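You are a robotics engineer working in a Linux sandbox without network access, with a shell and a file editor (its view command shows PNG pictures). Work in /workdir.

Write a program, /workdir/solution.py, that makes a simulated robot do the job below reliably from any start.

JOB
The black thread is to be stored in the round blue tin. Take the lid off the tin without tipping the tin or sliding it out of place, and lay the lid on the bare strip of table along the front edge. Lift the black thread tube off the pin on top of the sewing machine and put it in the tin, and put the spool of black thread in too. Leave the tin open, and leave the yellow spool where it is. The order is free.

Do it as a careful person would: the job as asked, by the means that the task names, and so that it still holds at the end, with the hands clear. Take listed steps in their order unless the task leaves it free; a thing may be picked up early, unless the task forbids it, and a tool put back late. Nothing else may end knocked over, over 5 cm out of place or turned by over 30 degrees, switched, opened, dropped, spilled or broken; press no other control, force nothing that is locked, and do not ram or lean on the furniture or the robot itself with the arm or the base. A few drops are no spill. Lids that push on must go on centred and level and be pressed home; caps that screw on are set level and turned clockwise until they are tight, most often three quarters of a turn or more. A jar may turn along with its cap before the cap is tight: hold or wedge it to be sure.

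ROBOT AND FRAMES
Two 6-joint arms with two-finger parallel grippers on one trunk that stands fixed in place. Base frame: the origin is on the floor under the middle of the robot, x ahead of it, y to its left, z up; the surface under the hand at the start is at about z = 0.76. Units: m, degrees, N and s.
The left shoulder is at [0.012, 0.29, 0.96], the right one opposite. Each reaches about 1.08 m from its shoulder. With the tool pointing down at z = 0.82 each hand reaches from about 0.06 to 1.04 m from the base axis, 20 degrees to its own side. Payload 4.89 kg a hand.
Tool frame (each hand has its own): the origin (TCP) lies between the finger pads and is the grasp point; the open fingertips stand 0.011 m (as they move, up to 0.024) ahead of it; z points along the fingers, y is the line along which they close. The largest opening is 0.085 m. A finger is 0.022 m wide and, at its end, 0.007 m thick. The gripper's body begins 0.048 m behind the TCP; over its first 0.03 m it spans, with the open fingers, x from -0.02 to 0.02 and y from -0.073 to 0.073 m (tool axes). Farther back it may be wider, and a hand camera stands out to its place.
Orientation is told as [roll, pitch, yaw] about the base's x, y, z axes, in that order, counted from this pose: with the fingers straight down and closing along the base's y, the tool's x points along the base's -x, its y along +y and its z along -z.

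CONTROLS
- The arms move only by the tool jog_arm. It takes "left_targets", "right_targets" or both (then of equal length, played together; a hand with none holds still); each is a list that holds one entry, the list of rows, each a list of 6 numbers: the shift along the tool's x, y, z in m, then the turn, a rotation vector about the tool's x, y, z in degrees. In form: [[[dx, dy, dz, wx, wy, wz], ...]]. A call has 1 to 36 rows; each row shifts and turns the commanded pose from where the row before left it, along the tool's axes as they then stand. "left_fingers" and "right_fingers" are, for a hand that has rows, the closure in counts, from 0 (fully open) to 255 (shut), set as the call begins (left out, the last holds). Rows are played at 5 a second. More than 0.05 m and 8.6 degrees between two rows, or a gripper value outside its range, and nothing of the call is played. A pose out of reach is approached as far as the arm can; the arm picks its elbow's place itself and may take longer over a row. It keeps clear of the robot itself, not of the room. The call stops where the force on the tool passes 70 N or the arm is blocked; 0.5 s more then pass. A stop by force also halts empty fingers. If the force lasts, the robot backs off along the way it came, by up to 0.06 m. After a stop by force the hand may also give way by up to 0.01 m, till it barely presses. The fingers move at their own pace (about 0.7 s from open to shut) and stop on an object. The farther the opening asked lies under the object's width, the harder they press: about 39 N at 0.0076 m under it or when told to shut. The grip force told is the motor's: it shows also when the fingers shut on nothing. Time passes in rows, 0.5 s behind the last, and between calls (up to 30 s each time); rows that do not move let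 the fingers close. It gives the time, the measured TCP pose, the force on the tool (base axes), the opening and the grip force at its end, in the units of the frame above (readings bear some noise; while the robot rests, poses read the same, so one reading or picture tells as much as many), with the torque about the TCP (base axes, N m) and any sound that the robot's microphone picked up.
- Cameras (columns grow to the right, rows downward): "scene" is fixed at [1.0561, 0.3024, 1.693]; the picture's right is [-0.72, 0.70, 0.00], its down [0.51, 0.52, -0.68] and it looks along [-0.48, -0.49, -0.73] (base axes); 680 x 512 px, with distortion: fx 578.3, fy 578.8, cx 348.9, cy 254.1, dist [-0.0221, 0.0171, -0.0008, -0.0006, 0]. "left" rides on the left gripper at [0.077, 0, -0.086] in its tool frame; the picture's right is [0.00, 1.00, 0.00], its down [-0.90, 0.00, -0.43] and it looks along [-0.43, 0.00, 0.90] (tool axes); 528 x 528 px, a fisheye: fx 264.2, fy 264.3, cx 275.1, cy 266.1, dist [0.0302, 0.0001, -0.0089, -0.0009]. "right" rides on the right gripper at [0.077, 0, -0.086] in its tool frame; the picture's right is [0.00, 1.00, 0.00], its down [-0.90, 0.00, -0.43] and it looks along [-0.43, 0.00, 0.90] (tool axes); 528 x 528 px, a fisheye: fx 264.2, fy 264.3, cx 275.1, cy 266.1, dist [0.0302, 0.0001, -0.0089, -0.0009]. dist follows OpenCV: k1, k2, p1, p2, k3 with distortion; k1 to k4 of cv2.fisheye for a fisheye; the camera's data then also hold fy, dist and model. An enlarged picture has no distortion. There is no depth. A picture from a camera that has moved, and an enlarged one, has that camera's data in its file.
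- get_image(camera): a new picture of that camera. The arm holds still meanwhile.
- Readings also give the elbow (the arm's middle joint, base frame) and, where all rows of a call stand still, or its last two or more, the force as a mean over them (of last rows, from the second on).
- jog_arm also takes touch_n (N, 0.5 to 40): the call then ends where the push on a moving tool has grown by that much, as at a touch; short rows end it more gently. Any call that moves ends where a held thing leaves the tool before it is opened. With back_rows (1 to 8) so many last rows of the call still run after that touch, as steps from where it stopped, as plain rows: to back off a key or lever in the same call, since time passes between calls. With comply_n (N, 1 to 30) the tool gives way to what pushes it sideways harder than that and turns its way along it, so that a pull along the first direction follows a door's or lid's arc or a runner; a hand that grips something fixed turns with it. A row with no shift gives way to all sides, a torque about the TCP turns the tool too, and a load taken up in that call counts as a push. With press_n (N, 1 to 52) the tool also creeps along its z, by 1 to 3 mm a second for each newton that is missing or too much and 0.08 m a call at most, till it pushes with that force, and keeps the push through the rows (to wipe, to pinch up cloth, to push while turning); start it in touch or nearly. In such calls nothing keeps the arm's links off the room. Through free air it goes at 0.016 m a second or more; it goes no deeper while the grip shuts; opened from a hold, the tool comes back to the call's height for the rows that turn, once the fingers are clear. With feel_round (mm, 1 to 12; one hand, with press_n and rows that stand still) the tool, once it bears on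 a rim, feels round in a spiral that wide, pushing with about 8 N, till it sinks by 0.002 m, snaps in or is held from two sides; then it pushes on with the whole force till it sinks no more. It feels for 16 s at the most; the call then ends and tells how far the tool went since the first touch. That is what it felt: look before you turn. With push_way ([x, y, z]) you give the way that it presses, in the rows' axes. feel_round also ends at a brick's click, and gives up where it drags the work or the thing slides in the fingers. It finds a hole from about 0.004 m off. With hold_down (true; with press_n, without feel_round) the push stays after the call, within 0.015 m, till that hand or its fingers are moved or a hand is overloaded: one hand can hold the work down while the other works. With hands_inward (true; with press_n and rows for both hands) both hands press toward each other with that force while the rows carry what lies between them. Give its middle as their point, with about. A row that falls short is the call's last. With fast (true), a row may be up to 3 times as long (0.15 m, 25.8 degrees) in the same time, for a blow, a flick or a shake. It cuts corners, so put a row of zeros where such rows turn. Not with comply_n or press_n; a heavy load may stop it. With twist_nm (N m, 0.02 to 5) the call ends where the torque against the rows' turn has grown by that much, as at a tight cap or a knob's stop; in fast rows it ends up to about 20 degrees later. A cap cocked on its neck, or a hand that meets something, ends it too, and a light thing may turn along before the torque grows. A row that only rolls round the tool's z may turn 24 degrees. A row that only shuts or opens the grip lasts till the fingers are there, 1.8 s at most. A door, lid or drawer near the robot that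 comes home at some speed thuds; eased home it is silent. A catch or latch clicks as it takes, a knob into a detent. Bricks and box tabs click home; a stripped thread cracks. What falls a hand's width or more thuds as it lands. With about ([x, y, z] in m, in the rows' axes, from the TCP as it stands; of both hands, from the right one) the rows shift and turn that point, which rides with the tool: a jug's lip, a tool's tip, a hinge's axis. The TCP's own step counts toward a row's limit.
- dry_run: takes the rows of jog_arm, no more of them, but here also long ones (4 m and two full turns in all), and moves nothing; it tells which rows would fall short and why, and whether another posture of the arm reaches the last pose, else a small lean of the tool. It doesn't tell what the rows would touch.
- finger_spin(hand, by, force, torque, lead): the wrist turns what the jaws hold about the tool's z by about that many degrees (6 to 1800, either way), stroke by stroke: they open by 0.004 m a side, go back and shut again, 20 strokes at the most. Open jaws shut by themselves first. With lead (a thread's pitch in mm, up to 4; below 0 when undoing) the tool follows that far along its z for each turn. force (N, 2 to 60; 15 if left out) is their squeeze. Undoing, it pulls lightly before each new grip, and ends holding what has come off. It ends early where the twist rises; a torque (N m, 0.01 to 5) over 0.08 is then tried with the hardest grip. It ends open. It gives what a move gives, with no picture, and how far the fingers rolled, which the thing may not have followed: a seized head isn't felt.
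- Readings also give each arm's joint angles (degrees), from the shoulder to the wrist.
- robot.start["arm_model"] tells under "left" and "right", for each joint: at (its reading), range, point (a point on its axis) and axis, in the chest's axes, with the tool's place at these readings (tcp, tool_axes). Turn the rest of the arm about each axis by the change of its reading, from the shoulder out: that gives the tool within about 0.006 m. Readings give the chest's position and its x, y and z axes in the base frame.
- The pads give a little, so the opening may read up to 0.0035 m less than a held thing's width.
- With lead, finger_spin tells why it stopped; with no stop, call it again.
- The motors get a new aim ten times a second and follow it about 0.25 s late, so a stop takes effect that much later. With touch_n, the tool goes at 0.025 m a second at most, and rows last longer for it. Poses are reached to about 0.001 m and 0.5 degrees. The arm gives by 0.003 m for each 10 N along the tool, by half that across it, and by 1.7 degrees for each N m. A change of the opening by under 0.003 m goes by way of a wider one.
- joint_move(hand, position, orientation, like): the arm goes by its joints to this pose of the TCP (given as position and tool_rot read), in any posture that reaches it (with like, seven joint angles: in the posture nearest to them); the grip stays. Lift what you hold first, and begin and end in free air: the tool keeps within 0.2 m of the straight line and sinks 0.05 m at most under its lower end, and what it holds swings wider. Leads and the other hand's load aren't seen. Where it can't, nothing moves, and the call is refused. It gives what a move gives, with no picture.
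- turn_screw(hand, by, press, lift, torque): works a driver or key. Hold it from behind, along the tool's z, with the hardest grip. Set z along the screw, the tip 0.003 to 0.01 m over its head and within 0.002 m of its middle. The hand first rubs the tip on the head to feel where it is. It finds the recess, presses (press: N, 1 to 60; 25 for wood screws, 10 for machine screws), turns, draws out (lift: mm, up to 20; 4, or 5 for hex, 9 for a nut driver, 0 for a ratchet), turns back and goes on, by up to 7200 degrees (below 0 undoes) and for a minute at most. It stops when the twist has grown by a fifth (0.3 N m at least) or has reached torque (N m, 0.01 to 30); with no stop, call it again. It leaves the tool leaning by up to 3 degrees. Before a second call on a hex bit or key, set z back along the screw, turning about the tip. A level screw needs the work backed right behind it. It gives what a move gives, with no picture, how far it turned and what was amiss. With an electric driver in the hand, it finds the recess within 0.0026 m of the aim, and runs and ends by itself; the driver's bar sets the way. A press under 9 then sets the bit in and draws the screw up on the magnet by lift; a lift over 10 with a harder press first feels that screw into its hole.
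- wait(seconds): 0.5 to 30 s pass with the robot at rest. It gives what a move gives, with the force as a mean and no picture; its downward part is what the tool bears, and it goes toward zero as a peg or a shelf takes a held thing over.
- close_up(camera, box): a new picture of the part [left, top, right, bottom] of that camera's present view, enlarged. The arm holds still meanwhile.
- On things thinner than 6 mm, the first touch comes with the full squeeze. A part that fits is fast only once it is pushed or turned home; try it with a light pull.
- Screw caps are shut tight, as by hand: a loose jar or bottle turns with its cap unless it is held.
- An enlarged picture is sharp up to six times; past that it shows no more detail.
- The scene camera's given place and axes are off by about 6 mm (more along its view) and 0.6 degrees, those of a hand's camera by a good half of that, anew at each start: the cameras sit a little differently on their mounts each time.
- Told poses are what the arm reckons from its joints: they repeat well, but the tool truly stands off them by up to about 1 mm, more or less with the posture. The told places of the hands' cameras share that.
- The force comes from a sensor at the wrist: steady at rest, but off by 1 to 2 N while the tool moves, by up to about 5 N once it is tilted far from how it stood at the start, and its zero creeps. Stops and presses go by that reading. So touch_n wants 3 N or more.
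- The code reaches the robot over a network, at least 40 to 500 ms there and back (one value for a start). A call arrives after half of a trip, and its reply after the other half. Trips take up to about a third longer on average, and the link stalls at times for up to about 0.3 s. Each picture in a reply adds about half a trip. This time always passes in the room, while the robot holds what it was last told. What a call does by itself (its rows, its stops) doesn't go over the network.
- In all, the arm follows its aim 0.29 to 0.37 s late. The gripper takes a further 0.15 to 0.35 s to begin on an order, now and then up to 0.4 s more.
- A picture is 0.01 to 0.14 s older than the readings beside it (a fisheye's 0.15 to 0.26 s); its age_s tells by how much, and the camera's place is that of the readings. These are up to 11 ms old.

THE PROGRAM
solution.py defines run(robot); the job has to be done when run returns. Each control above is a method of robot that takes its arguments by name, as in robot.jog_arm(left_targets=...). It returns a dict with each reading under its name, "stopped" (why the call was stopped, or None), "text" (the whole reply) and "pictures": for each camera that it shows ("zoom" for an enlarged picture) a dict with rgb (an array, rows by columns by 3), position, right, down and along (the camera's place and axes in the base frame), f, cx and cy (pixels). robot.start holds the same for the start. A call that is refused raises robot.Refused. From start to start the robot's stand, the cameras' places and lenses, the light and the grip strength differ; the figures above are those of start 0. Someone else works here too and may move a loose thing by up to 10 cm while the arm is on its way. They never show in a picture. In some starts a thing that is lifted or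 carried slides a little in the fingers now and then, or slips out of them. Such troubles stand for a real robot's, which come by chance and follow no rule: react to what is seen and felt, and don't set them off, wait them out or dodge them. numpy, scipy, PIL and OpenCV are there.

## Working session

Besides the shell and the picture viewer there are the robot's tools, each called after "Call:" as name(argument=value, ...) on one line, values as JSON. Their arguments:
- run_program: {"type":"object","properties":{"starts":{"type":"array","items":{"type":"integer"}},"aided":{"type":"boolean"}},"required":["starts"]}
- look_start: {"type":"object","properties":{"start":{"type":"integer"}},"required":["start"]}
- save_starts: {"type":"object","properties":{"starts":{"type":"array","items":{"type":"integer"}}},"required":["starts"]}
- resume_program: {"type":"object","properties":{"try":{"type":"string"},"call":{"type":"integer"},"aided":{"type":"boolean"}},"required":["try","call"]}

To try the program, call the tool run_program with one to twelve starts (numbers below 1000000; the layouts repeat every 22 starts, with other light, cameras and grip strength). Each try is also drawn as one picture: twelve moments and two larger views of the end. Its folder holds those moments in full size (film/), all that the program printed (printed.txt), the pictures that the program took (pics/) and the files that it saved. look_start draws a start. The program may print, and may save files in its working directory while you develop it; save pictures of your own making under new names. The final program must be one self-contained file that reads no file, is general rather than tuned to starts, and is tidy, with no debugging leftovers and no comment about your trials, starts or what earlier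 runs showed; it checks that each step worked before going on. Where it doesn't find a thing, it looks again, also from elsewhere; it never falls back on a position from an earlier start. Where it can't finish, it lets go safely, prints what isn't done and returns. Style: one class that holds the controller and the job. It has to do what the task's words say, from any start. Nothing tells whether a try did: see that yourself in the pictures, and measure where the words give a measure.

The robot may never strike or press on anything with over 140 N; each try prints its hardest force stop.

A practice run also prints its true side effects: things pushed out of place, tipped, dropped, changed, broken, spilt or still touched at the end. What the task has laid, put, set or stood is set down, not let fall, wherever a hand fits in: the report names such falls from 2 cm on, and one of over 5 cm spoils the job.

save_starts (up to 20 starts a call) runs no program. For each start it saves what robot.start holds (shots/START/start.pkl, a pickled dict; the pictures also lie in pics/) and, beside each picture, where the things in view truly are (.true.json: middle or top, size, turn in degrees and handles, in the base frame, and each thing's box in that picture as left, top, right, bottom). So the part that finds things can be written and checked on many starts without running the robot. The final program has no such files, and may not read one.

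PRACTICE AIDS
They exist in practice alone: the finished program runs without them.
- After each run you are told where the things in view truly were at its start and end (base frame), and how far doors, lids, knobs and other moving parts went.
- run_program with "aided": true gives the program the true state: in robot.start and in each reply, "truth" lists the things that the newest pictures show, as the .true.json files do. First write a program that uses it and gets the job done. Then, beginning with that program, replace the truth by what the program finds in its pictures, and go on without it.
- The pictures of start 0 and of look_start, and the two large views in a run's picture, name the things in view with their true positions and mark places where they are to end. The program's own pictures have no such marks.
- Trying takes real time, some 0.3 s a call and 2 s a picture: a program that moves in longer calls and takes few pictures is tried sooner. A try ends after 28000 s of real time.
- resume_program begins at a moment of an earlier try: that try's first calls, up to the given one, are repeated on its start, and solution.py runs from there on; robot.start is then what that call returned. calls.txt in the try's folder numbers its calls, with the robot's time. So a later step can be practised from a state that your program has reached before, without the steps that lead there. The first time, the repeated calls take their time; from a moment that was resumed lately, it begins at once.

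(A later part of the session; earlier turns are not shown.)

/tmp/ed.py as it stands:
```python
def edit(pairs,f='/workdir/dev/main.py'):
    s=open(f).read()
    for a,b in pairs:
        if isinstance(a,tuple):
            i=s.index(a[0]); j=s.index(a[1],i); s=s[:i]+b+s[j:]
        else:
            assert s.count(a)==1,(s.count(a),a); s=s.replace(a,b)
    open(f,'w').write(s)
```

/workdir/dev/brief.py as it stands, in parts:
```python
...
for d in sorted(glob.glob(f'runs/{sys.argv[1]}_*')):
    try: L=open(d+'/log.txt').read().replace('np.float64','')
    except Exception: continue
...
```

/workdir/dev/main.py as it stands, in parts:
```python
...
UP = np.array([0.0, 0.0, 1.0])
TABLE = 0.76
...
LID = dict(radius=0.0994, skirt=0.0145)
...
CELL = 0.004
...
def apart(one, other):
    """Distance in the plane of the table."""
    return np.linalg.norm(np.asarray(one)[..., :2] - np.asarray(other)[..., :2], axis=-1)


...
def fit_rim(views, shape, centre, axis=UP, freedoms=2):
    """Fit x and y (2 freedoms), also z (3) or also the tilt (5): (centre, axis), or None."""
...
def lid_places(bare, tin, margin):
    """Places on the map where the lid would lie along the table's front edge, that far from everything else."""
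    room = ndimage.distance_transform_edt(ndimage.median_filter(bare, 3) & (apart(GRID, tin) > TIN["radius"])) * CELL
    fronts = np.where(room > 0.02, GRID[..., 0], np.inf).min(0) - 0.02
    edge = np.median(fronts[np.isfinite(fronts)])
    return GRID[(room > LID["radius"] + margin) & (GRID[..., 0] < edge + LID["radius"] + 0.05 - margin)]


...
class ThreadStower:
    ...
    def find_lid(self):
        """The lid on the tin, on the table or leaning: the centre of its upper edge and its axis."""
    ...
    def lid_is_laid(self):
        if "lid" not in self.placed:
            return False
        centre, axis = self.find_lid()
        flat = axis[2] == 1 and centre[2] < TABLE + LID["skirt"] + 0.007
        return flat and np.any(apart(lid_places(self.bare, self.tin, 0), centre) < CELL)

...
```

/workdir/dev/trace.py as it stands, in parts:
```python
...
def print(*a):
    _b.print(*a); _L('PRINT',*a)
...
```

Call:
run_program(starts=[300,301,302,303,304,305,306,307,308,309,310,311])

```text
start 300: the program ran to its end; ended at 216 s after 105 calls; force stops 0; side effects: none; picture: runs/015_start300/film.png
truly, at the start (base frame, m): trimmings tin middle [0.505, -0.14, 0.802], turned -90.0 degrees; thread tube middle [0.939, -0.118, 0.965], turned -90.0 degrees; thread spool middle [0.525, 0.11, 0.781], turned -90.0 degrees; lid middle [0.505, -0.14, 0.848], turned -90.0 degrees
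truly, at the end (base frame, m): trimmings tin middle [0.505, -0.14, 0.802], turned -90.0 degrees; thread tube middle [0.504, -0.172, 0.77], turned 180.0 degrees; thread spool middle [0.505, -0.104, 0.785], turned 0.0 degrees; lid middle [0.506, -0.406, 0.777], turned -89.0 degrees; pink cloth scrap middle [0.692, -0.358, 0.761], its own corners [[0.638, -0.425, 0.76], [0.74, -0.432, 0.765], [0.747, -0.292, 0.761], [0.647, -0.285, 0.761]], 100% lying open; stitch length lever middle [0.895, -0.253, 0.878], slid to 0.008 (shut 0.0, open 0.045)
truly, parts that move: stitch length lever slides from 0 (shut) to 45 (open) mm: 8 at the start, 8 to 8 on the way, 8 at the end; hand wheel turns from 0 (shut) to 360 (open) degrees: 0 at the start, 0 to 0 on the way, 0 at the end; motor pedal turns from 0 (shut) to 12 (open) degrees: -0 at the start, -0 to -0 on the way, -0 at the end; winder spindle turns from 0 (shut) to 360 (open) degrees: 0 at the start, 0 to 0 on the way, 0 at the end; bobbin winder latch slides from 0 (shut) to 8 (open) mm: 0 at the start, 0 to 0 on the way, 0 at the end; winder tyre turns from 0 (shut) to 360 (open) degrees: 0 at the start, 0 to 0 on the way, 0 at the end; thread take-up lever slides from -8 (shut) to 20 (open) mm: -0.2 at the start, -0.2 to -0.2 on the way, -0.2 at the end; foot pressure knob turns from 0 (shut) to 300 (open) degrees: 0 at the start, 0 to 0 on the way, 0 at the end
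Done: the lid is set down on the front strip.
Done: the thread tube is set down in the tin.
Done: the black spool is set down in the tin.

start 301: the program ran to its end; ended at 213 s after 105 calls; force stops 0; side effects: none; picture: runs/015_start301/film.png
truly, at the start (base frame, m): trimmings tin middle [0.555, -0.14, 0.802], turned -90.0 degrees; thread tube middle [0.989, -0.118, 0.965], turned -90.0 degrees; thread spool middle [0.575, 0.11, 0.781], turned -90.0 degrees; lid middle [0.555, -0.14, 0.848], turned -90.0 degrees
truly, at the end (base frame, m): trimmings tin middle [0.555, -0.138, 0.802], turned -90.0 degrees; thread tube middle [0.558, -0.171, 0.77], turned 180.0 degrees; thread spool middle [0.556, -0.103, 0.785], turned 0.0 degrees; lid middle [0.555, -0.407, 0.777], turned -90.0 degrees; pink cloth scrap middle [0.742, -0.358, 0.761], its own corners [[0.688, -0.426, 0.76], [0.789, -0.432, 0.765], [0.797, -0.293, 0.761], [0.697, -0.285, 0.761]], 100% lying open; stitch length lever middle [0.945, -0.254, 0.878], slid to 0.008 (shut 0.0, open 0.045)
truly, parts that move: stitch length lever slides from 0 (shut) to 45 (open) mm: 8 at the start, 8 to 8 on the way, 8 at the end; hand wheel turns from 0 (shut) to 360 (open) degrees: 0 at the start, 0 to 0 on the way, 0 at the end; motor pedal turns from 0 (shut) to 12 (open) degrees: -0 at the start, -0 to -0 on the way, -0 at the end; winder spindle turns from 0 (shut) to 360 (open) degrees: 0 at the start, 0 to 0 on the way, 0 at the end; bobbin winder latch slides from 0 (shut) to 8 (open) mm: 0 at the start, 0 to 0 on the way, 0 at the end; winder tyre turns from 0 (shut) to 360 (open) degrees: 0 at the start, 0 to 0 on the way, 0 at the end; foot pressure knob turns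 from 0 (shut) to 300 (open) degrees: 0 at the start, 0 to 0 on the way, 0 at the end; thread take-up lever slides from -8 (shut) to 20 (open) mm: -0.2 at the start, -0.2 to -0.2 on the way, -0.2 at the end
Done: the lid is set down on the front strip.
Done: the thread tube is set down in the tin.
Done: the black spool is set down in the tin.

start 302: the program ran to its end; ended at 224 s after 101 calls; force stops 0; side effects: none; picture: runs/015_start302/film.png
truly, at the start (base frame, m): trimmings tin middle [0.455, -0.14, 0.802], turned -90.0 degrees; thread tube middle [0.889, -0.118, 0.965], turned -90.0 degrees; thread spool middle [0.475, 0.11, 0.781], turned -90.0 degrees; lid middle [0.455, -0.14, 0.848], turned -90.0 degrees; thread spool middle [0.435, 0.23, 0.781], turned -90.0 degrees; pink cloth scrap middle [0.642, -0.358, 0.761], its own corners [[0.588, -0.426, 0.76], [0.689, -0.432, 0.765], [0.697, -0.293, 0.761], [0.597, -0.285, 0.761]], 100% lying open; stitch length lever middle [0.845, -0.254, 0.878], slid to 0.008 (shut 0.0, open 0.045)
truly, at the end (base frame, m): trimmings tin middle [0.455, -0.14, 0.802], turned -90.0 degrees; thread tube middle [0.453, -0.172, 0.77], turned 180.0 degrees; thread spool middle [0.455, -0.104, 0.785], turned 0.0 degrees; lid middle [0.455, -0.404, 0.777], turned -90.0 degrees; pink cloth scrap middle [0.642, -0.358, 0.761], its own corners [[0.588, -0.426, 0.76], [0.689, -0.432, 0.765], [0.697, -0.293, 0.761], [0.597, -0.285, 0.761]], 100% lying open; stitch length lever middle [0.845, -0.254, 0.878], slid to 0.008 (shut 0.0, open 0.045)
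truly, parts that move: stitch length lever slides from 0 (shut) to 45 (open) mm: 8 at the start, 8 to 8 on the way, 8 at the end; hand wheel turns from 0 (shut) to 360 (open) degrees: 0 at the start, 0 to 0 on the way, 0 at the end; motor pedal turns from 0 (shut) to 12 (open) degrees: -0 at the start, -0 to -0 on the way, -0 at the end; winder spindle turns from 0 (shut) to 360 (open) degrees: 0 at the start, 0 to 0 on the way, 0 at the end; bobbin winder latch slides from 0 (shut) to 8 (open) mm: 0 at the start, 0 to 0 on the way, 0 at the end; winder tyre turns from 0 (shut) to 360 (open) degrees: 0 at the start, 0 to 0 on the way, 0 at the end; foot pressure knob turns from 0 (shut) to 300 (open) degrees: 0 at the start, 0 to 0 on the way, 0 at the end; thread take-up lever slides from -8 (shut) to 20 (open) mm: -0.2 at the start, -0.2 to -0.2 on the way, -0.2 at the end
Done: the lid is set down on the front strip.
Done: the thread tube is set down in the tin.
Done: the black spool is set down in the tin.

start 303: the program ran to its end; ended at 304 s after 176 calls; force stops 0; side effects: none; picture: runs/015_start303/film.png
truly, at the start (base frame, m): trimmings tin middle [0.505, -0.14, 0.802], turned -90.0 degrees; thread tube middle [0.939, -0.118, 0.965], turned -90.0 degrees; thread spool middle [0.525, 0.11, 0.781], turned -90.0 degrees; lid middle [0.505, -0.14, 0.848], turned -90.0 degrees
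truly, at the end (base frame, m): trimmings tin middle [0.505, -0.14, 0.802], turned -90.0 degrees; thread tube middle [0.507, -0.174, 0.77], turned 180.0 degrees; thread spool middle [0.506, -0.104, 0.785], turned -8.0 degrees; lid middle [0.511, -0.394, 0.777], turned -90.0 degrees; pink cloth scrap middle [0.692, -0.358, 0.761], its own corners [[0.638, -0.426, 0.76], [0.739, -0.432, 0.765], [0.747, -0.293, 0.761], [0.647, -0.285, 0.761]], 100% lying open; stitch length lever middle [0.895, -0.254, 0.878], slid to 0.008 (shut 0.0, open 0.045)
truly, parts that move: stitch length lever slides from 0 (shut) to 45 (open) mm: 8 at the start, 8 to 8 on the way, 8 at the end; hand wheel turns from 0 (shut) to 360 (open) degrees: 0 at the start, 0 to 0 on the way, 0 at the end; motor pedal turns from 0 (shut) to 12 (open) degrees: -0 at the start, -0 to -0 on the way, -0 at the end; winder spindle turns from 0 (shut) to 360 (open) degrees: 0 at the start, 0 to 0 on the way, 0 at the end; bobbin winder latch slides from 0 (shut) to 8 (open) mm: 0 at the start, 0 to 0 on the way, 0 at the end; winder tyre turns from 0 (shut) to 360 (open) degrees: 0 at the start, 0 to 0 on the way, 0 at the end; thread take-up lever slides from -8 (shut) to 20 (open) mm: -0.2 at the start, -0.2 to -0.2 on the way, -0.2 at the end; foot pressure knob turns from 0 (shut) to 300 (open) degrees: 0 at the start, 0 to 0 on the way, 0 at the end
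Trouble: the lid slipped out of the fingers.
Trouble: the lid slipped out of the fingers.
Not done: the lid is not on the front strip.
Done: the thread tube is set down in the tin.
Done: the black spool is set down in the tin.

start 304: the program ran to its end; ended at 199 s after 101 calls; force stops 0; side effects: none; picture: runs/015_start304/film.png
truly, at the start (base frame, m): trimmings tin middle [0.455, -0.14, 0.802], turned -90.0 degrees; thread tube middle [0.889, -0.118, 0.965], turned -90.0 degrees; thread spool middle [0.475, 0.11, 0.781], turned -90.0 degrees; lid middle [0.455, -0.14, 0.848], turned -90.0 degrees
truly, at the end (base frame, m): trimmings tin middle [0.455, -0.14, 0.802], turned -90.0 degrees; thread tube middle [0.452, -0.171, 0.77], turned 180.0 degrees; thread spool middle [0.456, -0.106, 0.785], turned 0.0 degrees; lid middle [0.454, -0.408, 0.777], turned -90.0 degrees; pink cloth scrap middle [0.642, -0.358, 0.761], its own corners [[0.588, -0.425, 0.76], [0.69, -0.432, 0.765], [0.697, -0.292, 0.761], [0.597, -0.285, 0.761]], 100% lying open; stitch length lever middle [0.845, -0.253, 0.878], slid to 0.008 (shut 0.0, open 0.045)
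truly, parts that move: stitch length lever slides from 0 (shut) to 45 (open) mm: 8 at the start, 8 to 8 on the way, 8 at the end; hand wheel turns from 0 (shut) to 360 (open) degrees: 0 at the start, 0 to 0 on the way, 0 at the end; motor pedal turns from 0 (shut) to 12 (open) degrees: -0 at the start, -0 to -0 on the way, -0 at the end; winder spindle turns from 0 (shut) to 360 (open) degrees: 0 at the start, 0 to 0 on the way, 0 at the end; bobbin winder latch slides from 0 (shut) to 8 (open) mm: 0 at the start, 0 to 0 on the way, 0 at the end; winder tyre turns from 0 (shut) to 360 (open) degrees: 0 at the start, 0 to 0 on the way, 0 at the end; foot pressure knob turns from 0 (shut) to 300 (open) degrees: 0 at the start, 0 to 0 on the way, 0 at the end; thread tension dial turns from 0 (shut) to 240 (open) degrees: 120 at the start, 120 to 120 on the way, 120 at the end
Done: the lid is set down on the front strip.
Done: the thread tube is set down in the tin.
Done: the black spool is set down in the tin.

start 305: the program ran to its end; ended at 206 s after 109 calls; force stops 0; side effects: none; picture: runs/015_start305/film.png
truly, at the start (base frame, m): trimmings tin middle [0.505, -0.14, 0.802], turned -90.0 degrees; thread tube middle [0.939, -0.118, 0.965], turned -90.0 degrees; thread spool middle [0.525, 0.11, 0.781], turned -90.0 degrees; lid middle [0.505, -0.14, 0.848], turned -90.0 degrees; thread spool middle [0.485, 0.23, 0.781], turned -90.0 degrees
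truly, at the end (base frame, m): trimmings tin middle [0.505, -0.14, 0.802], turned -90.0 degrees; thread tube middle [0.506, -0.171, 0.77], turned 179.0 degrees; thread spool middle [0.506, -0.106, 0.785], turned 8.0 degrees; lid middle [0.506, -0.409, 0.777], turned -89.0 degrees; pink cloth scrap middle [0.692, -0.358, 0.761], its own corners [[0.638, -0.426, 0.76], [0.739, -0.432, 0.765], [0.747, -0.293, 0.761], [0.647, -0.285, 0.761]], 100% lying open; stitch length lever middle [0.895, -0.254, 0.878], slid to 0.008 (shut 0.0, open 0.045)
truly, parts that move: stitch length lever slides from 0 (shut) to 45 (open) mm: 8 at the start, 8 to 8 on the way, 8 at the end; motor pedal turns from 0 (shut) to 12 (open) degrees: -0 at the start, -0 to -0 on the way, -0 at the end; hand wheel turns from 0 (shut) to 360 (open) degrees: 0 at the start, 0 to 0 on the way, 0 at the end; winder spindle turns from 0 (shut) to 360 (open) degrees: 0 at the start, 0 to 0 on the way, 0 at the end; bobbin winder latch slides from 0 (shut) to 8 (open) mm: 0 at the start, 0 to 0 on the way, 0 at the end; foot pressure knob turns from 0 (shut) to 300 (open) degrees: 0 at the start, 0 to 0 on the way, 0 at the end; thread tension dial turns from 0 (shut) to 240 (open) degrees: 120 at the start, 120 to 120 on the way, 120 at the end; thread take-up lever slides from -8 (shut) to 20 (open) mm: -0.2 at the start, -0.2 to -0.2 on the way, -0.2 at the end
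Done: the lid is set down on the front strip.
Done: the thread tube is set down in the tin.
Done: the black spool is set down in the tin.

start 306: the program ran to its end; ended at 202 s after 105 calls; force stops 0; side effects: none; picture: runs/015_start306/film.png
truly, at the start (base frame, m): trimmings tin middle [0.505, -0.14, 0.802], turned -90.0 degrees; thread tube middle [0.939, -0.118, 0.965], turned -90.0 degrees; thread spool middle [0.525, 0.11, 0.781], turned -90.0 degrees; thread spool middle [0.485, 0.23, 0.781], turned -90.0 degrees; lid middle [0.505, -0.14, 0.848], turned -90.0 degrees
truly, at the end (base frame, m): trimmings tin middle [0.505, -0.141, 0.802], turned -90.0 degrees; thread tube middle [0.503, -0.174, 0.77], turned -180.0 degrees; thread spool middle [0.506, -0.107, 0.785], turned 0.0 degrees; lid middle [0.505, -0.401, 0.777], turned -90.0 degrees; pink cloth scrap middle [0.692, -0.358, 0.761], its own corners [[0.638, -0.425, 0.76], [0.74, -0.432, 0.765], [0.747, -0.292, 0.761], [0.647, -0.285, 0.761]], 100% lying open; stitch length lever middle [0.895, -0.253, 0.878], slid to 0.008 (shut 0.0, open 0.045)
truly, parts that move: stitch length lever slides from 0 (shut) to 45 (open) mm: 8 at the start, 8 to 8 on the way, 8 at the end; motor pedal turns from 0 (shut) to 12 (open) degrees: -0 at the start, -0 to -0 on the way, -0 at the end; hand wheel turns from 0 (shut) to 360 (open) degrees: 0 at the start, 0 to 0 on the way, 0 at the end; foot pressure knob turns from 0 (shut) to 300 (open) degrees: 0 at the start, 0 to 0 on the way, 0 at the end; thread tension dial turns from 0 (shut) to 240 (open) degrees: 120 at the start, 120 to 120 on the way, 120 at the end; needle bar slides from -2 (shut) to 32 (open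) mm: -0.2 at the start, -0.2 to -0.2 on the way, -0.2 at the end; thread take-up lever slides from -8 (shut) to 20 (open) mm: -0.2 at the start, -0.2 to -0.2 on the way, -0.2 at the end; bobbin winder latch slides from 0 (shut) to 8 (open) mm: 0 at the start, 0 to 0 on the way, 0 at the end
Done: the lid is set down on the front strip.
Done: the thread tube is set down in the tin.
Done: the black spool is set down in the tin.

start 307: the program ran to its end; ended at 196 s after 105 calls; force stops 0; side effects: none; picture: runs/015_start307/film.png
truly, at the start (base frame, m): trimmings tin middle [0.505, -0.14, 0.802], turned -90.0 degrees; thread tube middle [0.939, -0.118, 0.965], turned -90.0 degrees; thread spool middle [0.525, 0.11, 0.781], turned -90.0 degrees; lid middle [0.505, -0.14, 0.848], turned -90.0 degrees
truly, at the end (base frame, m): trimmings tin middle [0.505, -0.14, 0.802], turned -90.0 degrees; thread tube middle [0.504, -0.173, 0.77], turned 180.0 degrees; thread spool middle [0.506, -0.107, 0.785], turned 5.0 degrees; lid middle [0.503, -0.408, 0.777], turned -90.0 degrees; pink cloth scrap middle [0.692, -0.358, 0.761], its own corners [[0.638, -0.425, 0.76], [0.74, -0.432, 0.765], [0.747, -0.292, 0.761], [0.647, -0.285, 0.761]], 100% lying open; stitch length lever middle [0.895, -0.253, 0.878], slid to 0.008 (shut 0.0, open 0.045)
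truly, parts that move: stitch length lever slides from 0 (shut) to 45 (open) mm: 8 at the start, 8 to 8 on the way, 8 at the end; motor pedal turns from 0 (shut) to 12 (open) degrees: -0 at the start, -0 to -0 on the way, -0 at the end; hand wheel turns from 0 (shut) to 360 (open) degrees: 0 at the start, 0 to 0 on the way, 0 at the end; winder spindle turns from 0 (shut) to 360 (open) degrees: 0 at the start, 0 to 0 on the way, 0 at the end; bobbin winder latch slides from 0 (shut) to 8 (open) mm: 0 at the start, 0 to 0 on the way, 0 at the end; foot pressure knob turns from 0 (shut) to 300 (open) degrees: 0 at the start, 0 to 0 on the way, 0 at the end; thread tension dial turns from 0 (shut) to 240 (open) degrees: 120 at the start, 120 to 120 on the way, 120 at the end; needle bar slides from -2 (shut) to 32 (open) mm: -0.2 at the start, -0.2 to -0.2 on the way, -0.2 at the end
Done: the lid is set down on the front strip.
Done: the thread tube is set down in the tin.
Done: the black spool is set down in the tin.

start 308: the program ran to its end; ended at 236 s after 103 calls; force stops 0; side effects: none; picture: runs/015_start308/film.png
truly, at the start (base frame, m): trimmings tin middle [0.555, -0.14, 0.802], turned -90.0 degrees; thread tube middle [0.989, -0.118, 0.965], turned -90.0 degrees; thread spool middle [0.575, 0.11, 0.781], turned -90.0 degrees; lid middle [0.555, -0.14, 0.848], turned -90.0 degrees; thread spool middle [0.535, 0.23, 0.781], turned -90.0 degrees
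truly, at the end (base frame, m): trimmings tin middle [0.555, -0.14, 0.802], turned -90.0 degrees; thread tube middle [0.552, -0.176, 0.77], turned 180.0 degrees; thread spool middle [0.555, -0.105, 0.785], turned 0.0 degrees; lid middle [0.554, -0.405, 0.777], turned -90.0 degrees; pink cloth scrap middle [0.742, -0.358, 0.761], its own corners [[0.688, -0.426, 0.76], [0.789, -0.432, 0.765], [0.797, -0.293, 0.761], [0.697, -0.285, 0.761]], 100% lying open; stitch length lever middle [0.945, -0.254, 0.878], slid to 0.008 (shut 0.0, open 0.045)
truly, parts that move: stitch length lever slides from 0 (shut) to 45 (open) mm: 8 at the start, 8 to 8 on the way, 8 at the end; hand wheel turns from 0 (shut) to 360 (open) degrees: 0 at the start, 0 to 0 on the way, 0 at the end; motor pedal turns from 0 (shut) to 12 (open) degrees: -0 at the start, -0 to -0 on the way, -0 at the end; winder spindle turns from 0 (shut) to 360 (open) degrees: 0 at the start, 0 to 0 on the way, 0 at the end; bobbin winder latch slides from 0 (shut) to 8 (open) mm: 0 at the start, 0 to 0 on the way, 0 at the end; winder tyre turns from 0 (shut) to 360 (open) degrees: 0 at the start, 0 to 0 on the way, 0 at the end; foot pressure knob turns from 0 (shut) to 300 (open) degrees: 0 at the start, 0 to 0 on the way, 0 at the end; thread tension dial turns from 0 (shut) to 240 (open) degrees: 120 at the start, 120 to 120 on the way, 120 at the end
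Done: the lid is set down on the front strip.
Done: the thread tube is set down in the tin.
Done: the black spool is set down in the tin.

start 309: the program ran to its end; ended at 211 s after 101 calls; force stops 0; side effects: none; picture: runs/015_start309/film.png
truly, at the start (base frame, m): trimmings tin middle [0.455, -0.14, 0.802], turned -90.0 degrees; thread tube middle [0.889, -0.118, 0.965], turned -90.0 degrees; thread spool middle [0.475, 0.11, 0.781], turned -90.0 degrees; lid middle [0.455, -0.14, 0.848], turned -90.0 degrees
truly, at the end (base frame, m): trimmings tin middle [0.455, -0.14, 0.802], turned -90.0 degrees; thread tube middle [0.454, -0.173, 0.77], turned 180.0 degrees; thread spool middle [0.456, -0.105, 0.785], turned 0.0 degrees; lid middle [0.454, -0.407, 0.777], turned -90.0 degrees; pink cloth scrap middle [0.642, -0.358, 0.761], its own corners [[0.588, -0.425, 0.76], [0.69, -0.432, 0.765], [0.697, -0.292, 0.761], [0.597, -0.285, 0.761]], 100% lying open; stitch length lever middle [0.845, -0.253, 0.878], slid to 0.008 (shut 0.0, open 0.045)
truly, parts that move: stitch length lever slides from 0 (shut) to 45 (open) mm: 8 at the start, 8 to 8 on the way, 8 at the end; motor pedal turns from 0 (shut) to 12 (open) degrees: -0 at the start, -0 to -0 on the way, -0 at the end; hand wheel turns from 0 (shut) to 360 (open) degrees: 0 at the start, 0 to 0 on the way, 0 at the end; winder spindle turns from 0 (shut) to 360 (open) degrees: 0 at the start, 0 to 0 on the way, 0 at the end; foot pressure knob turns from 0 (shut) to 300 (open) degrees: 0 at the start, 0 to 0 on the way, 0 at the end; thread tension dial turns from 0 (shut) to 240 (open) degrees: 120 at the start, 120 to 120 on the way, 120 at the end; needle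 bar slides from -2 (shut) to 32 (open) mm: -0.2 at the start, -0.2 to -0.2 on the way, -0.2 at the end; thread take-up lever slides from -8 (shut) to 20 (open) mm: -0.2 at the start, -0.2 to -0.2 on the way, -0.2 at the end
Done: the lid is set down on the front strip.
Done: the thread tube is set down in the tin.
Done: the black spool is set down in the tin.

start 310: the program ran to its end; ended at 224 s after 105 calls; force stops 0; side effects: none; picture: runs/015_start310/film.png
truly, at the start (base frame, m): trimmings tin middle [0.505, -0.14, 0.802], turned -90.0 degrees; thread tube middle [0.939, -0.118, 0.965], turned -90.0 degrees; thread spool middle [0.525, 0.11, 0.781], turned -90.0 degrees; lid middle [0.505, -0.14, 0.848], turned -90.0 degrees; pink cloth scrap middle [0.692, -0.358, 0.761], its own corners [[0.638, -0.426, 0.76], [0.739, -0.432, 0.765], [0.747, -0.293, 0.761], [0.647, -0.285, 0.761]], 100% lying open; blue denim patch middle [0.687, -0.495, 0.762], its own corners [[0.64, -0.553, 0.761], [0.724, -0.553, 0.763], [0.732, -0.438, 0.761], [0.649, -0.439, 0.762]], 100% lying open
truly, at the end (base frame, m): trimmings tin middle [0.505, -0.14, 0.802], turned -90.0 degrees; thread tube middle [0.507, -0.173, 0.77], turned 180.0 degrees; thread spool middle [0.507, -0.106, 0.785], turned 1.0 degrees; lid middle [0.505, -0.409, 0.777], turned -90.0 degrees; pink cloth scrap middle [0.692, -0.358, 0.761], its own corners [[0.638, -0.426, 0.76], [0.739, -0.432, 0.765], [0.747, -0.293, 0.761], [0.647, -0.285, 0.761]], 100% lying open; stitch length lever middle [0.895, -0.254, 0.878], slid to 0.008 (shut 0.0, open 0.045)
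truly, parts that move: motor pedal turns from 0 (shut) to 12 (open) degrees: -0 at the start, -0 to -0 on the way, -0 at the end; hand wheel turns from 0 (shut) to 360 (open) degrees: 0 at the start, 0 to 0 on the way, 0 at the end; stitch length lever slides from 0 (shut) to 45 (open) mm: 8 at the start, 8 to 8 on the way, 8 at the end; foot pressure knob turns from 0 (shut) to 300 (open) degrees: 0 at the start, 0 to 0 on the way, 0 at the end; thread tension dial turns from 0 (shut) to 240 (open) degrees: 120 at the start, 120 to 120 on the way, 120 at the end; needle bar slides from -2 (shut) to 32 (open) mm: -0.2 at the start, -0.2 to -0.2 on the way, -0.2 at the end; thread take-up lever slides from -8 (shut) to 20 (open) mm: -0.2 at the start, -0.2 to -0.2 on the way, -0.2 at the end; bobbin winder latch slides from 0 (shut) to 8 (open) mm: 0 at the start, 0 to 0 on the way, 0 at the end
Done: the lid is set down on the front strip.
Done: the thread tube is set down in the tin.
Done: the black spool is set down in the tin.

start 311: the program ran to its end; ended at 212 s after 101 calls; force stops 0; side effects: none; picture: runs/015_start311/film.png
truly, at the start (base frame, m): trimmings tin middle [0.555, -0.14, 0.802], turned -90.0 degrees; thread tube middle [0.989, -0.118, 0.965], turned -90.0 degrees; thread spool middle [0.575, 0.11, 0.781], turned -90.0 degrees; lid middle [0.555, -0.14, 0.848], turned -90.0 degrees; thread spool middle [0.535, 0.23, 0.781], turned -90.0 degrees
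truly, at the end (base frame, m): trimmings tin middle [0.555, -0.138, 0.802], turned -90.0 degrees; thread tube middle [0.552, -0.171, 0.77], turned 180.0 degrees; thread spool middle [0.555, -0.103, 0.785], turned 3.0 degrees; lid middle [0.554, -0.401, 0.777], turned -89.0 degrees; pink cloth scrap middle [0.742, -0.358, 0.761], its own corners [[0.688, -0.425, 0.76], [0.79, -0.432, 0.765], [0.797, -0.292, 0.761], [0.697, -0.285, 0.761]], 100% lying open; stitch length lever middle [0.945, -0.253, 0.878], slid to 0.008 (shut 0.0, open 0.045)
truly, parts that move: motor pedal turns from 0 (shut) to 12 (open) degrees: -0 at the start, -0 to -0 on the way, -0 at the end; stitch length lever slides from 0 (shut) to 45 (open) mm: 8 at the start, 8 to 8 on the way, 8 at the end; thread take-up lever slides from -8 (shut) to 20 (open) mm: -0.2 at the start, -0.2 to -0.2 on the way, -0.2 at the end; foot pressure knob turns from 0 (shut) to 300 (open) degrees: 0 at the start, 0 to 0 on the way, 0 at the end; thread tension dial turns from 0 (shut) to 240 (open) degrees: 120 at the start, 120 to 120 on the way, 120 at the end; needle bar slides from -2 (shut) to 32 (open) mm: -0.2 at the start, -0.2 to -0.2 on the way, -0.2 at the end; hand wheel turns from 0 (shut) to 360 (open) degrees: 0 at the start, 0 to 0 on the way, 0 at the end; bobbin winder latch slides from 0 (shut) to 8 (open) mm: 0 at the start, 0 to 0 on the way, 0 at the end
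Done: the lid is set down on the front strip.
Done: the thread tube is set down in the tin.
Done: the black spool is set down in the tin.
```

```bash
cd /workdir && sed 's/np.float64//g' runs/015_start303/log.txt | awk '/== lay_lid \[/{f=1} /== is_stored/{f=0} f' | grep -v "pic \[\|spot_lid\|weigh \[" | cut -c1-150 | head -150 | sed -n '12,150p'
```

```text
  #18 t=32.7 jog_ [0.5829, -0.4005, 1.0339] [-0.1, 0.1, -0.1] F=[-0.2, 0.1, 0.4] o=0.0504   
  #19 t=36.0 jog_ [0.5054, -0.1399, 0.9498] [0.0, -0.2, -0.1] F=[0.8, -0.7, -0.3] o=0.0504   
  #20 t=37.1 jog_ [0.5059, -0.1406, 0.9253] [0.0, -0.2, 0.4] F=[0.1, -0.7, 0.5] o=0.0499   
      fit_rim [] -> [[0.504, -0.1402, 0.8463], [0.0, 0.0, 1.0]]  0.0s
  #22 t=38.4 jog_ [0.5046, -0.1404, 0.916] [0.1, 0.5, -0.1] F=[-0.8, -0.1, 0.4] o=0.0499   
  #23 t=39.6 wait [0.5046, -0.1405, 0.916] [0.1, 0.5, -0.1] F=[-1.1, -0.4, 0.6] o=0.0499   
== weigh -> -0.23
  #24 t=42.5 jog_ [0.5047, -0.1405, 0.8754] [0.0, -0.1, -0.1] F=[0.5, -0.3, 0.8] o=0.0499 touch  
  #25 t=44.6 jog_ [0.5047, -0.1406, 0.8753] [0.0, -0.1, -0.1] F=[-0.7, -1.0, 0.5] o=0.0211   
  #26 t=46.9 jog_ [0.5041, -0.1407, 0.8869] [0.0, -0.1, -0.1] F=[-0.5, -0.1, -1.1] o=0.0211  : pop 
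  #27 t=48.1 wait [0.5041, -0.1407, 0.8868] [0.0, -0.1, -0.1] F=[-0.2, -0.4, -0.8] o=0.0211   
== weigh -> 1.06
  #28 t=49.6 jog_ [0.5043, -0.1404, 0.9202] [0.0, -0.1, -0.1] F=[-0.1, -0.3, -2.2] o=0.0211   
  #29 t=53.3 jog_ [0.5088, -0.4023, 0.9203] [0.0, -0.2, -0.1] F=[-0.1, 0.8, -1.6] o=0.0211   
  #30 t=55.2 jog_ [0.5079, -0.4021, 0.8434] [0.0, -0.2, -0.1] F=[0.0, -0.4, -0.8] o=0.0211   
  #31 t=58.2 jog_ [0.5081, -0.402, 0.8041] [-0.3, 0.2, 0.4] F=[-0.3, 0.0, 0.8] o=0.0211 touch  STOP stopped in row 12 (right hand): the force on the t
  #32 t=59.5 jog_ [0.508, -0.402, 0.8041] [-0.3, 0.2, 0.4] F=[0.1, -0.1, 0.1] o=0.0211 touch  STOP stopped in row 3 (right hand): the force on the too
  #33 t=61.0 jog_ [0.5079, -0.402, 0.8041] [-0.3, 0.2, -0.1] F=[0.3, 0.3, 0.3] o=0.0387   
  #34 t=63.2 jog_ [0.5082, -0.4026, 0.9198] [0.1, 0.3, -0.1] F=[-0.1, 0.1, -0.3] o=0.0387   
== lay_lid -> None
== lid_is_laid []
== find_lid []
  #35 t=65.3 jog_ [0.5845, -0.4016, 1.0342] [-0.1, 0.2, 0.4] F=[-0.2, -0.4, 0.1] o=0.0387   
  #37 t=67.3 jog_ [0.5597, -0.324, 1.004] [0.2, -0.2, -0.1] F=[0.2, -0.3, 0.3] o=0.0387   
  #39 t=69.8 jog_ [0.5587, -0.484, 1.0044] [-0.2, -0.2, 0.0] F=[-0.3, 0.3, 1.1] o=0.0387   
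      fit_rim [] -> [[0.5098, -0.4014, 0.7751], [-0.0265, 0.0056, 0.9996]]  0.1s
      fit_rim [] -> [[0.5105, -0.4017, 0.7752], [0.0, 0.0, 1.0]]  0.1s
== find_lid -> [[0.5105, -0.4017, 0.7752], [0.0, 0.0, 1.0]]
== lid_is_laid -> True
== lay_lid []
== find_lid []
  #95 t=187.8 jog_ [0.5858, -0.4021, 1.0348] [-0.2, 0.1, 0.4] F=[-0.8, -1.0, 0.4] o=0.0475   
  #97 t=189.8 jog_ [0.5588, -0.3237, 1.0037] [0.1, -0.2, -0.2] F=[-0.2, -0.8, -1.0] o=0.0475   
  #99 t=192.3 jog_ [0.5591, -0.4848, 1.0037] [0.1, 0.1, -0.1] F=[0.2, -0.6, 0.0] o=0.0475   
      fit_rim [] -> [[0.5103, -0.401, 0.7749], [-0.0222, 0.009, 0.9997]]  0.1s
      fit_rim [] -> [[0.5109, -0.4014, 0.7751], [0.0, 0.0, 1.0]]  0.1s
== find_lid -> [[0.5109, -0.4014, 0.7751], [0.0, 0.0, 1.0]]
== choose_lid_place []
  #101 t=194.5 jog_ [0.5835, -0.4, 1.0342] [0.1, 0.1, 0.3] F=[0.3, 0.1, -0.9] o=0.0475   
== choose_lid_place -> [0.5083, -0.4016]
  #103 t=196.2 jog_ [0.5835, -0.4, 1.0343] [0.1, 0.1, 0.4] F=[0.3, -0.5, -0.6] o=0.0504   
  #104 t=198.1 jog_ [0.5111, -0.4008, 0.9494] [0.1, 0.1, -0.1] F=[0.3, 0.2, -0.5] o=0.0504   
  #105 t=199.8 jog_ [0.5109, -0.4019, 0.8537] [0.1, -0.2, -0.1] F=[-0.2, -0.5, 0.1] o=0.0508   
      fit_rim [] -> [[0.5076, -0.401, 0.7751], [0.0, 0.0, 1.0]]  0.0s
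  #107 t=201.1 jog_ [0.5079, -0.4012, 0.8444] [-0.3, 0.1, -0.1] F=[0.0, -0.5, -0.2] o=0.0504   
  #108 t=202.3 wait [0.5079, -0.4012, 0.8445] [-0.3, 0.1, -0.1] F=[0.0, -0.7, -0.1] o=0.0504   
== weigh -> 0.05
  #109 t=205.2 jog_ [0.5078, -0.4008, 0.8038] [0.1, -0.2, -0.1] F=[-0.7, 0.0, 0.5] o=0.0504 touch  
  #110 t=207.3 jog_ [0.5078, -0.4008, 0.8038] [0.1, -0.2, -0.1] F=[-0.6, -0.8, 1.4] o=0.0211   
  #111 t=209.6 jog_ [0.5077, -0.4006, 0.816] [0.1, -0.2, -0.1] F=[0.1, -0.6, -1.9] o=0.0211   
  #112 t=210.8 wait [0.5077, -0.4006, 0.816] [0.1, -0.2, -0.1] F=[-0.2, -0.2, -2.5] o=0.0211   
== weigh -> 2.23
  #113 t=213.4 jog_ [0.508, -0.4013, 0.917] [0.1, -0.2, -0.1] F=[-0.2, 0.0, 0.2] o=0.0   STOP stopped in row 10 (right hand): the held thing left the 
PRINT Trouble: the lid slipped out of the fingers.
== let_go []
  #114 t=214.7 jog_ [0.508, -0.4013, 0.9169] [0.1, -0.2, -0.1] F=[0.4, 0.1, -0.2] o=0.0   
  #115 t=216.8 jog_ [0.5076, -0.4012, 0.9869] [0.1, -0.2, -0.1] F=[-0.3, -0.5, -0.4] o=0.0   
== let_go -> None
== lid_is_laid []
== lid_is_laid -> False
== lay_lid []
== find_lid []
  #116 t=218.5 jog_ [0.5847, -0.4018, 1.0343] [0.1, -0.2, -0.1] F=[-0.4, -0.1, 0.1] o=0.0   
  #118 t=220.4 jog_ [0.559, -0.3232, 1.0038] [-0.2, -0.1, -0.1] F=[0.6, 0.0, 0.0] o=0.0   
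  #120 t=222.9 jog_ [0.5592, -0.4845, 1.004] [-0.1, 0.2, -0.1] F=[0.3, 0.0, 0.3] o=0.0   
      fit_rim [] -> [[0.5098, -0.4031, 0.7748], [-0.0231, 0.0088, 0.9997]]  0.1s
      fit_rim [] -> [[0.5104, -0.4035, 0.775], [0.0, 0.0, 1.0]]  0.0s
== find_lid -> [[0.5104, -0.4035, 0.775], [0.0, 0.0, 1.0]]
== choose_lid_place []
  #122 t=224.9 jog_ [0.5833, -0.4006, 1.0345] [0.2, -0.1, 0.5] F=[-0.3, -1.2, -0.3] o=0.0   
== choose_lid_place -> [0.5083, -0.4016]
  #124 t=226.7 jog_ [0.5833, -0.4008, 1.0345] [0.2, -0.1, 0.4] F=[0.0, -1.0, -0.7] o=0.0495   
  #125 t=228.6 jog_ [0.511, -0.4037, 0.9496] [0.0, 0.2, -0.1] F=[0.3, 0.2, -0.3] o=0.0495   
  #126 t=230.3 jog_ [0.5097, -0.4029, 0.854] [-0.1, -0.2, -0.1] F=[-0.3, 0.1, 0.5] o=0.0495   
      fit_rim [] -> [[0.5068, -0.4032, 0.775], [0.0, 0.0, 1.0]]  0.0s
  #128 t=231.6 jog_ [0.5073, -0.4033, 0.844] [-0.1, -0.2, -0.1] F=[0.1, -0.1, 0.9] o=0.0495   
  #129 t=232.8 wait [0.5073, -0.4033, 0.8441] [-0.1, -0.2, -0.1] F=[0.0, -0.3, 0.5] o=0.0495   
== weigh -> -0.57
  #130 t=235.7 jog_ [0.5058, -0.4035, 0.8043] [0.4, 0.2, -0.1] F=[0.7, -0.3, 0.4] o=0.0495 touch  
  #131 t=237.2 jog_ [0.5059, -0.4035, 0.8043] [0.4, 0.2, 0.1] F=[0.5, 0.0, 0.3] o=0.0211   
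  #132 t=239.5 jog_ [0.5057, -0.4035, 0.8158] [0.4, 0.2, 0.1] F=[-0.3, -0.8, -1.8] o=0.0211   
  #133 t=240.7 wait [0.5056, -0.4035, 0.8158] [0.4, 0.2, 0.1] F=[-0.1, -0.4, -1.9] o=0.0211   
== weigh -> 1.87
  #134 t=243.4 jog_ [0.5066, -0.403, 0.92] [0.4, 0.2, 0.1] F=[0.0, -0.1, -2.1] o=0.0211   
  #135 t=244.5 jog_ [0.5079, -0.4016, 0.9201] [-0.4, 0.3, 0.1] F=[-0.1, -0.8, -1.5] o=0.0211   
  #136 t=246.4 jog_ [0.5085, -0.4012, 0.8435] [0.0, -0.1, 0.1] F=[-0.3, -0.8, -0.5] o=0.0211   
  #137 t=249.6 jog_ [0.5088, -0.4019, 0.8041] [0.0, -0.2, 0.1] F=[-0.1, -0.3, 1.0] o=0.0211 touch  STOP stopped in row 13 (right hand): the force on t
  #138 t=250.8 jog_ [0.5086, -0.4018, 0.8041] [0.0, -0.2, 0.1] F=[0.0, -0.7, -0.5] o=0.0211 touch  STOP stopped in row 3 (right hand): the force on th
  #139 t=252.1 jog_ [0.5086, -0.4018, 0.8041] [0.0, -0.1, -0.4] F=[-0.1, -0.8, 0.3] o=0.0387   
  #140 t=254.4 jog_ [0.5082, -0.4014, 0.9196] [0.0, -0.2, -0.4] F=[0.5, -0.1, -0.3] o=0.0387   
== lay_lid -> None
== lid_is_laid []
== find_lid []
  #141 t=256.5 jog_ [0.5862, -0.4018, 1.0338] [0.4, 0.1, 0.1] F=[-0.5, -0.5, 0.0] o=0.0387   
  #143 t=258.4 jog_ [0.559, -0.3246, 1.0038] [-0.3, 0.0, 0.1] F=[0.3, -0.5, -0.8] o=0.0387   
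  #145 t=260.9 jog_ [0.5594, -0.4841, 1.004] [0.0, -0.1, 0.1] F=[0.5, 0.9, 0.0] o=0.0387   
      fit_rim [] -> [[0.5113, -0.4027, 0.7744], [-0.0534, -0.0281, 0.9982]]  0.1s
== find_lid -> [[0.5113, -0.4027, 0.7744], [-0.0534, -0.0281, 0.9982]]
== lid_is_laid -> False
== lay_lid []
== find_lid []
  #147 t=262.9 jog_ [0.5881, -0.4022, 1.0341] [0.0, 0.0, 0.1] F=[-0.2, -0.3, -0.1] o=0.0387   
  #149 t=264.9 jog_ [0.5591, -0.3204, 1.0042] [0.0, -0.1, 0.1] F=[0.1, -0.2, 0.3] o=0.0387   
  #151 t=267.4 jog_ [0.5585, -0.4801, 1.004] [-0.1, 0.3, -0.4] F=[0.3, 0.0, -0.2] o=0.0387   
      fit_rim [] -> [[0.5124, -0.4006, 0.775], [-0.0234, 0.0116, 0.9997]]  0.1s
      fit_rim [] -> [[0.5132, -0.401, 0.7753], [0.0, 0.0, 1.0]]  0.0s
== find_lid -> [[0.5132, -0.401, 0.7753], [0.0, 0.0, 1.0]]
== choose_lid_place []
  #153 t=269.4 jog_ [0.5829, -0.4004, 1.0343] [0.2, -0.1, 0.1] F=[0.0, -0.4, -0.6] o=0.0387   
== choose_lid_place -> [0.5083, -0.4016]
  #155 t=270.9 jog_ [0.5829, -0.4003, 1.0343] [0.2, -0.1, 0.1] F=[0.1, -0.8, -0.3] o=0.0495   
  #156 t=272.8 jog_ [0.5138, -0.4017, 0.9502] [0.2, -0.1, 0.1] F=[0.7, -0.4, 0.1] o=0.0495   
  #157 t=274.5 jog_ [0.5128, -0.4014, 0.8543] [-0.1, 0.3, 0.1] F=[0.3, -0.2, 0.1] o=0.0495   
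      fit_rim [] -> [[0.5098, -0.4004, 0.7753], [0.0, 0.0, 1.0]]  0.0s
  #159 t=275.8 jog_ [0.5093, -0.4003, 0.8447] [-0.2, -0.4, -0.4] F=[0.2, -0.2, -0.1] o=0.0495   
  #160 t=277.0 wait [0.5093, -0.4003, 0.8447] [-0.2, -0.4, -0.4] F=[0.5, -0.2, -0.1] o=0.0495   
== weigh -> -0.0
  #161 t=279.9 jog_ [0.5092, -0.4004, 0.8035] [-0.1, 0.4, 0.1] F=[-0.3, 0.7, 0.3] o=0.0495 touch  
  #162 t=282.0 jog_ [0.5092, -0.4004, 0.8035] [-0.2, 0.4, 0.1] F=[0.3, -0.2, 0.0] o=0.0211   
  #163 t=284.3 jog_ [0.5095, -0.4004, 0.8161] [-0.1, 0.3, 0.1] F=[0.0, -0.1, -1.8] o=0.0211   
  #164 t=285.5 wait [0.5094, -0.4003, 0.816] [-0.1, 0.4, 0.1] F=[0.0, -0.5, -1.5] o=0.0211   
== weigh -> 1.65
  #165 t=288.2 jog_ [0.5092, -0.4, 0.9197] [-0.1, 0.4, 0.1] F=[-0.3, -0.3, -0.4] o=0.0   
PRINT Trouble: the lid slipped out of the fingers.
== let_go []
  #166 t=289.0 jog_ [0.5093, -0.4001, 0.9196] [-0.1, 0.3, 0.1] F=[0.2, -0.5, -0.1] o=0.0   STOP stopped in row 1 (right hand): the held thing left the
  #167 t=291.1 jog_ [0.5092, -0.4, 0.9896] [-0.1, 0.3, 0.1] F=[0.1, -0.2, 0.4] o=0.0   
== let_go -> None
== lid_is_laid []
== lid_is_laid -> False
```

```bash
cd /workdir && python - <<'E'
import glob,re,numpy as np
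T=[];Z=[]
for f in glob.glob('runs/0[01][0-9]_*/log.txt'):
    L=open(f).read()
    for m in re.findall(r"fit_rim \[(?:'lid')?\] -> \[\[([-\d.]+), ([-\d.]+), ([-\d.]+)\], \[([-\d.]+), ([-\d.]+), ([-\d.]+)\]\]",L):
        v=np.array(m,float)
        if v[5]<1: T.append((round(np.degrees(np.arcsin(np.hypot(v[3],v[4]))),1),v[2],f[5:17]))
T.sort(); print(len(T)); print([t[0] for t in T[::10]]); print(T[-14:])
z=np.array([t[1] for t in T]); print(z[z<.785].min(),z[z<.785].max(),z[z>.84].min(),z[z>.84].max())
E
```

```text
147
[np.float64(0.6), np.float64(0.7), np.float64(0.8), np.float64(0.9), np.float64(1.0), np.float64(1.1), np.float64(1.1), np.float64(1.2), np.float64(1.3), np.float64(1.4), np.float64(1.4), np.float64(1.5), np.float64(1.6), np.float64(1.8), np.float64(2.7)]
[(np.float64(1.9), np.float64(0.7749), '011_start200'), (np.float64(1.9), np.float64(0.7749), '015_start301'), (np.float64(2.0), np.float64(0.7743), '012_start215'), (np.float64(2.0), np.float64(0.7748), '011_start200'), (np.float64(2.3), np.float64(0.7742), '008_start1/l'), (np.float64(2.4), np.float64(0.775), '009_start106'), (np.float64(2.6), np.float64(0.7744), '008_start1/l'), (np.float64(2.7), np.float64(0.7751), '009_start106'), (np.float64(3.1), np.float64(0.7745), '015_start303'), (np.float64(3.5), np.float64(0.7744), '015_start303'), (np.float64(29.7), np.float64(0.8219), '011_start206'), (np.float64(29.7), np.float64(0.8219), '011_start206'), (np.float64(32.6), np.float64(0.8265), '011_start207'), (np.float64(32.6), np.float64(0.8265), '011_start207')]
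0.7735 0.7753 0.8446 0.8463
```

View /workdir/runs/015_start303/film.png

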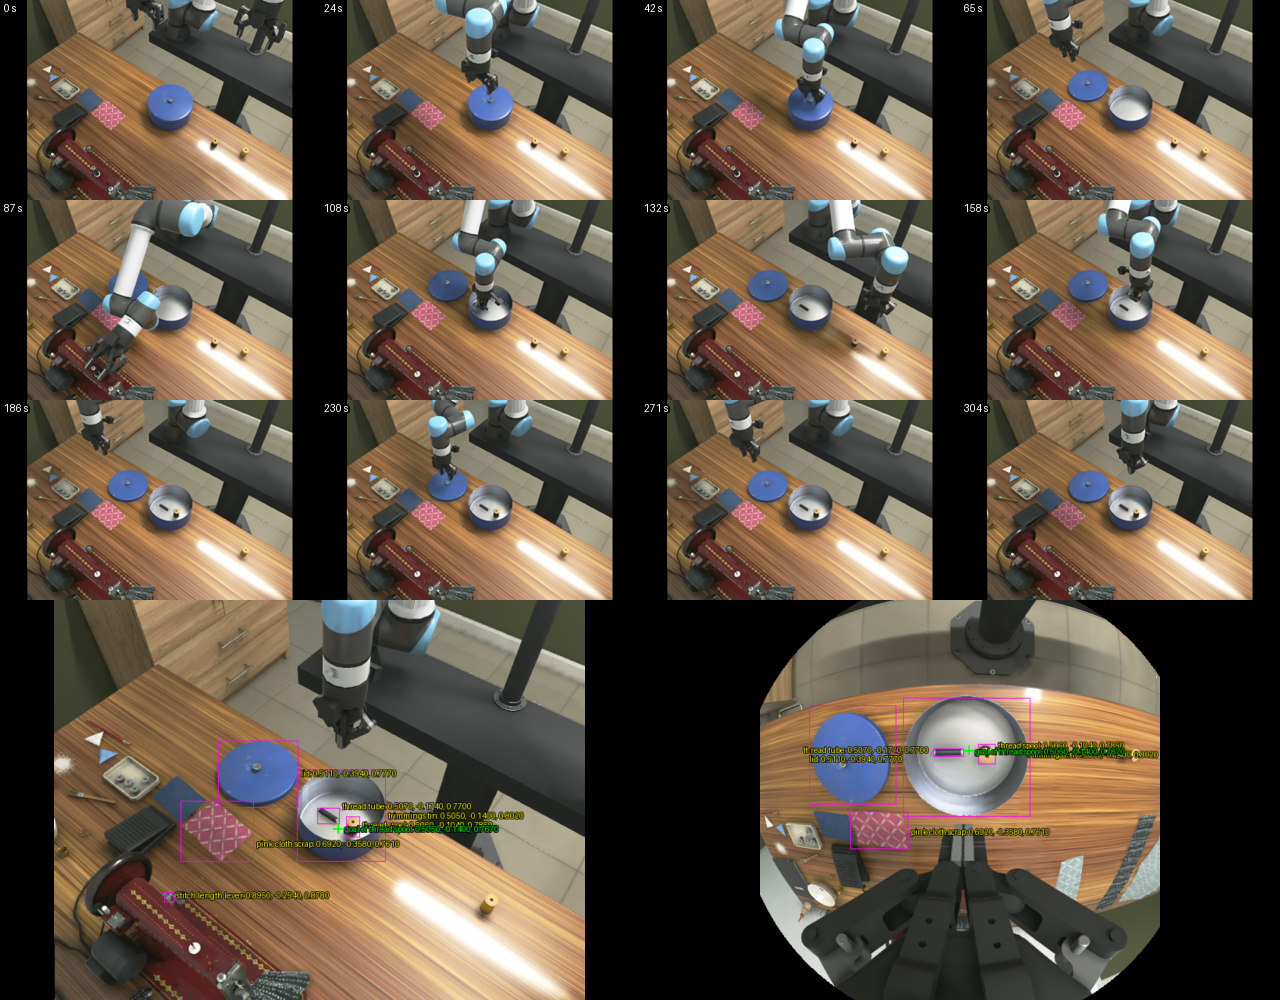

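```bash
cd /workdir && cat > /tmp/e9.py <<'E'
import sys; sys.path.insert(0,'/tmp')
from ed import edit
edit([
('''            if lid and lid[1][2] > np.cos(np.radians(3)):
                lid = fit_rim(views, LID, lid[0], freedoms=3)
''','''            if lid and np.abs(heights[[0, -1]] - lid[0][2]).min() < 0.005:  # at these heights it lies level
                lid = fit_rim(views, LID, lid[0], freedoms=3) or (lid[0], UP)
'''),
('''        self.placed.discard("lid")
''',''),
('''        if axis[2] == 1 and abs(centre[2] - self.tin[2]) < 0.005:''','''        if abs(centre[2] - self.tin[2]) < 0.005:'''),
(("    def lid_is_laid","    # The thread."),'''    def lid_is_laid(self):
        if "lid" not in self.handled:
            return False
        centre, _ = self.find_lid()
        flat = centre[2] < TABLE + LID["skirt"] + 0.005
        return flat and np.any(apart(lid_places(self.bare, self.tin, 0), centre) < CELL)

'''),
('if reel["name"] not in self.last_at:','if reel["name"] not in self.handled:'),
("        self.placed.discard(name)\n","        self.handled[name] = \"held\"\n"),
("        self.placed.add(self.held)\n","        self.handled[self.held] = \"set down\"\n"),
("        self.placed = set()  # the things that have been set down in their places\n","        self.handled = {}  # for each thing that has been gripped, what the hand last did with it\n"),
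("elif name in self.placed:",'elif self.handled[name] == "set down":'),
])
E
python /tmp/e9.py; awk 'length>120' dev/main.py; grep -n "placed" dev/main.py; grep -h "find_lid ->" runs/011_start20[67]/log.txt | head -8; grep "find_lid ->" runs/009_start107/log.txt
```

```text
== find_lid -> [[0.5051, -0.1406, 0.8453], [0.0, 0.0, 1.0]]
== find_lid -> [[0.5072, -0.2776, 0.8219], [0.0218, -0.4953, 0.8685]]
== find_lid -> [[0.503, -0.4062, 0.7751], [0.0, 0.0, 1.0]]
== find_lid -> [[0.5031, -0.4059, 0.7749], [0.0, 0.0, 1.0]]
== find_lid -> [[0.5535, -0.1401, 0.8459], [0.0, 0.0, 1.0]]
== find_lid -> [[0.5535, -0.2666, 0.8265], [-0.014, -0.5386, 0.8425]]
== find_lid -> [[0.5536, -0.4055, 0.7753], [0.0, 0.0, 1.0]]
== find_lid -> [[0.5537, -0.4054, 0.7752], [0.0, 0.0, 1.0]]
== find_lid -> [[0.5059, -0.1395, 0.8454], [0.0, 0.0, 1.0]]
== find_lid -> [[0.5128, -0.3699, 0.775], [0.0, 0.0, 1.0]]
== find_lid -> [[0.512, -0.6039, 0.7753], [0.0, 0.0, 1.0]]
== find_lid -> [[0.5121, -0.6036, 0.7751], [0.0, 0.0, 1.0]]
```

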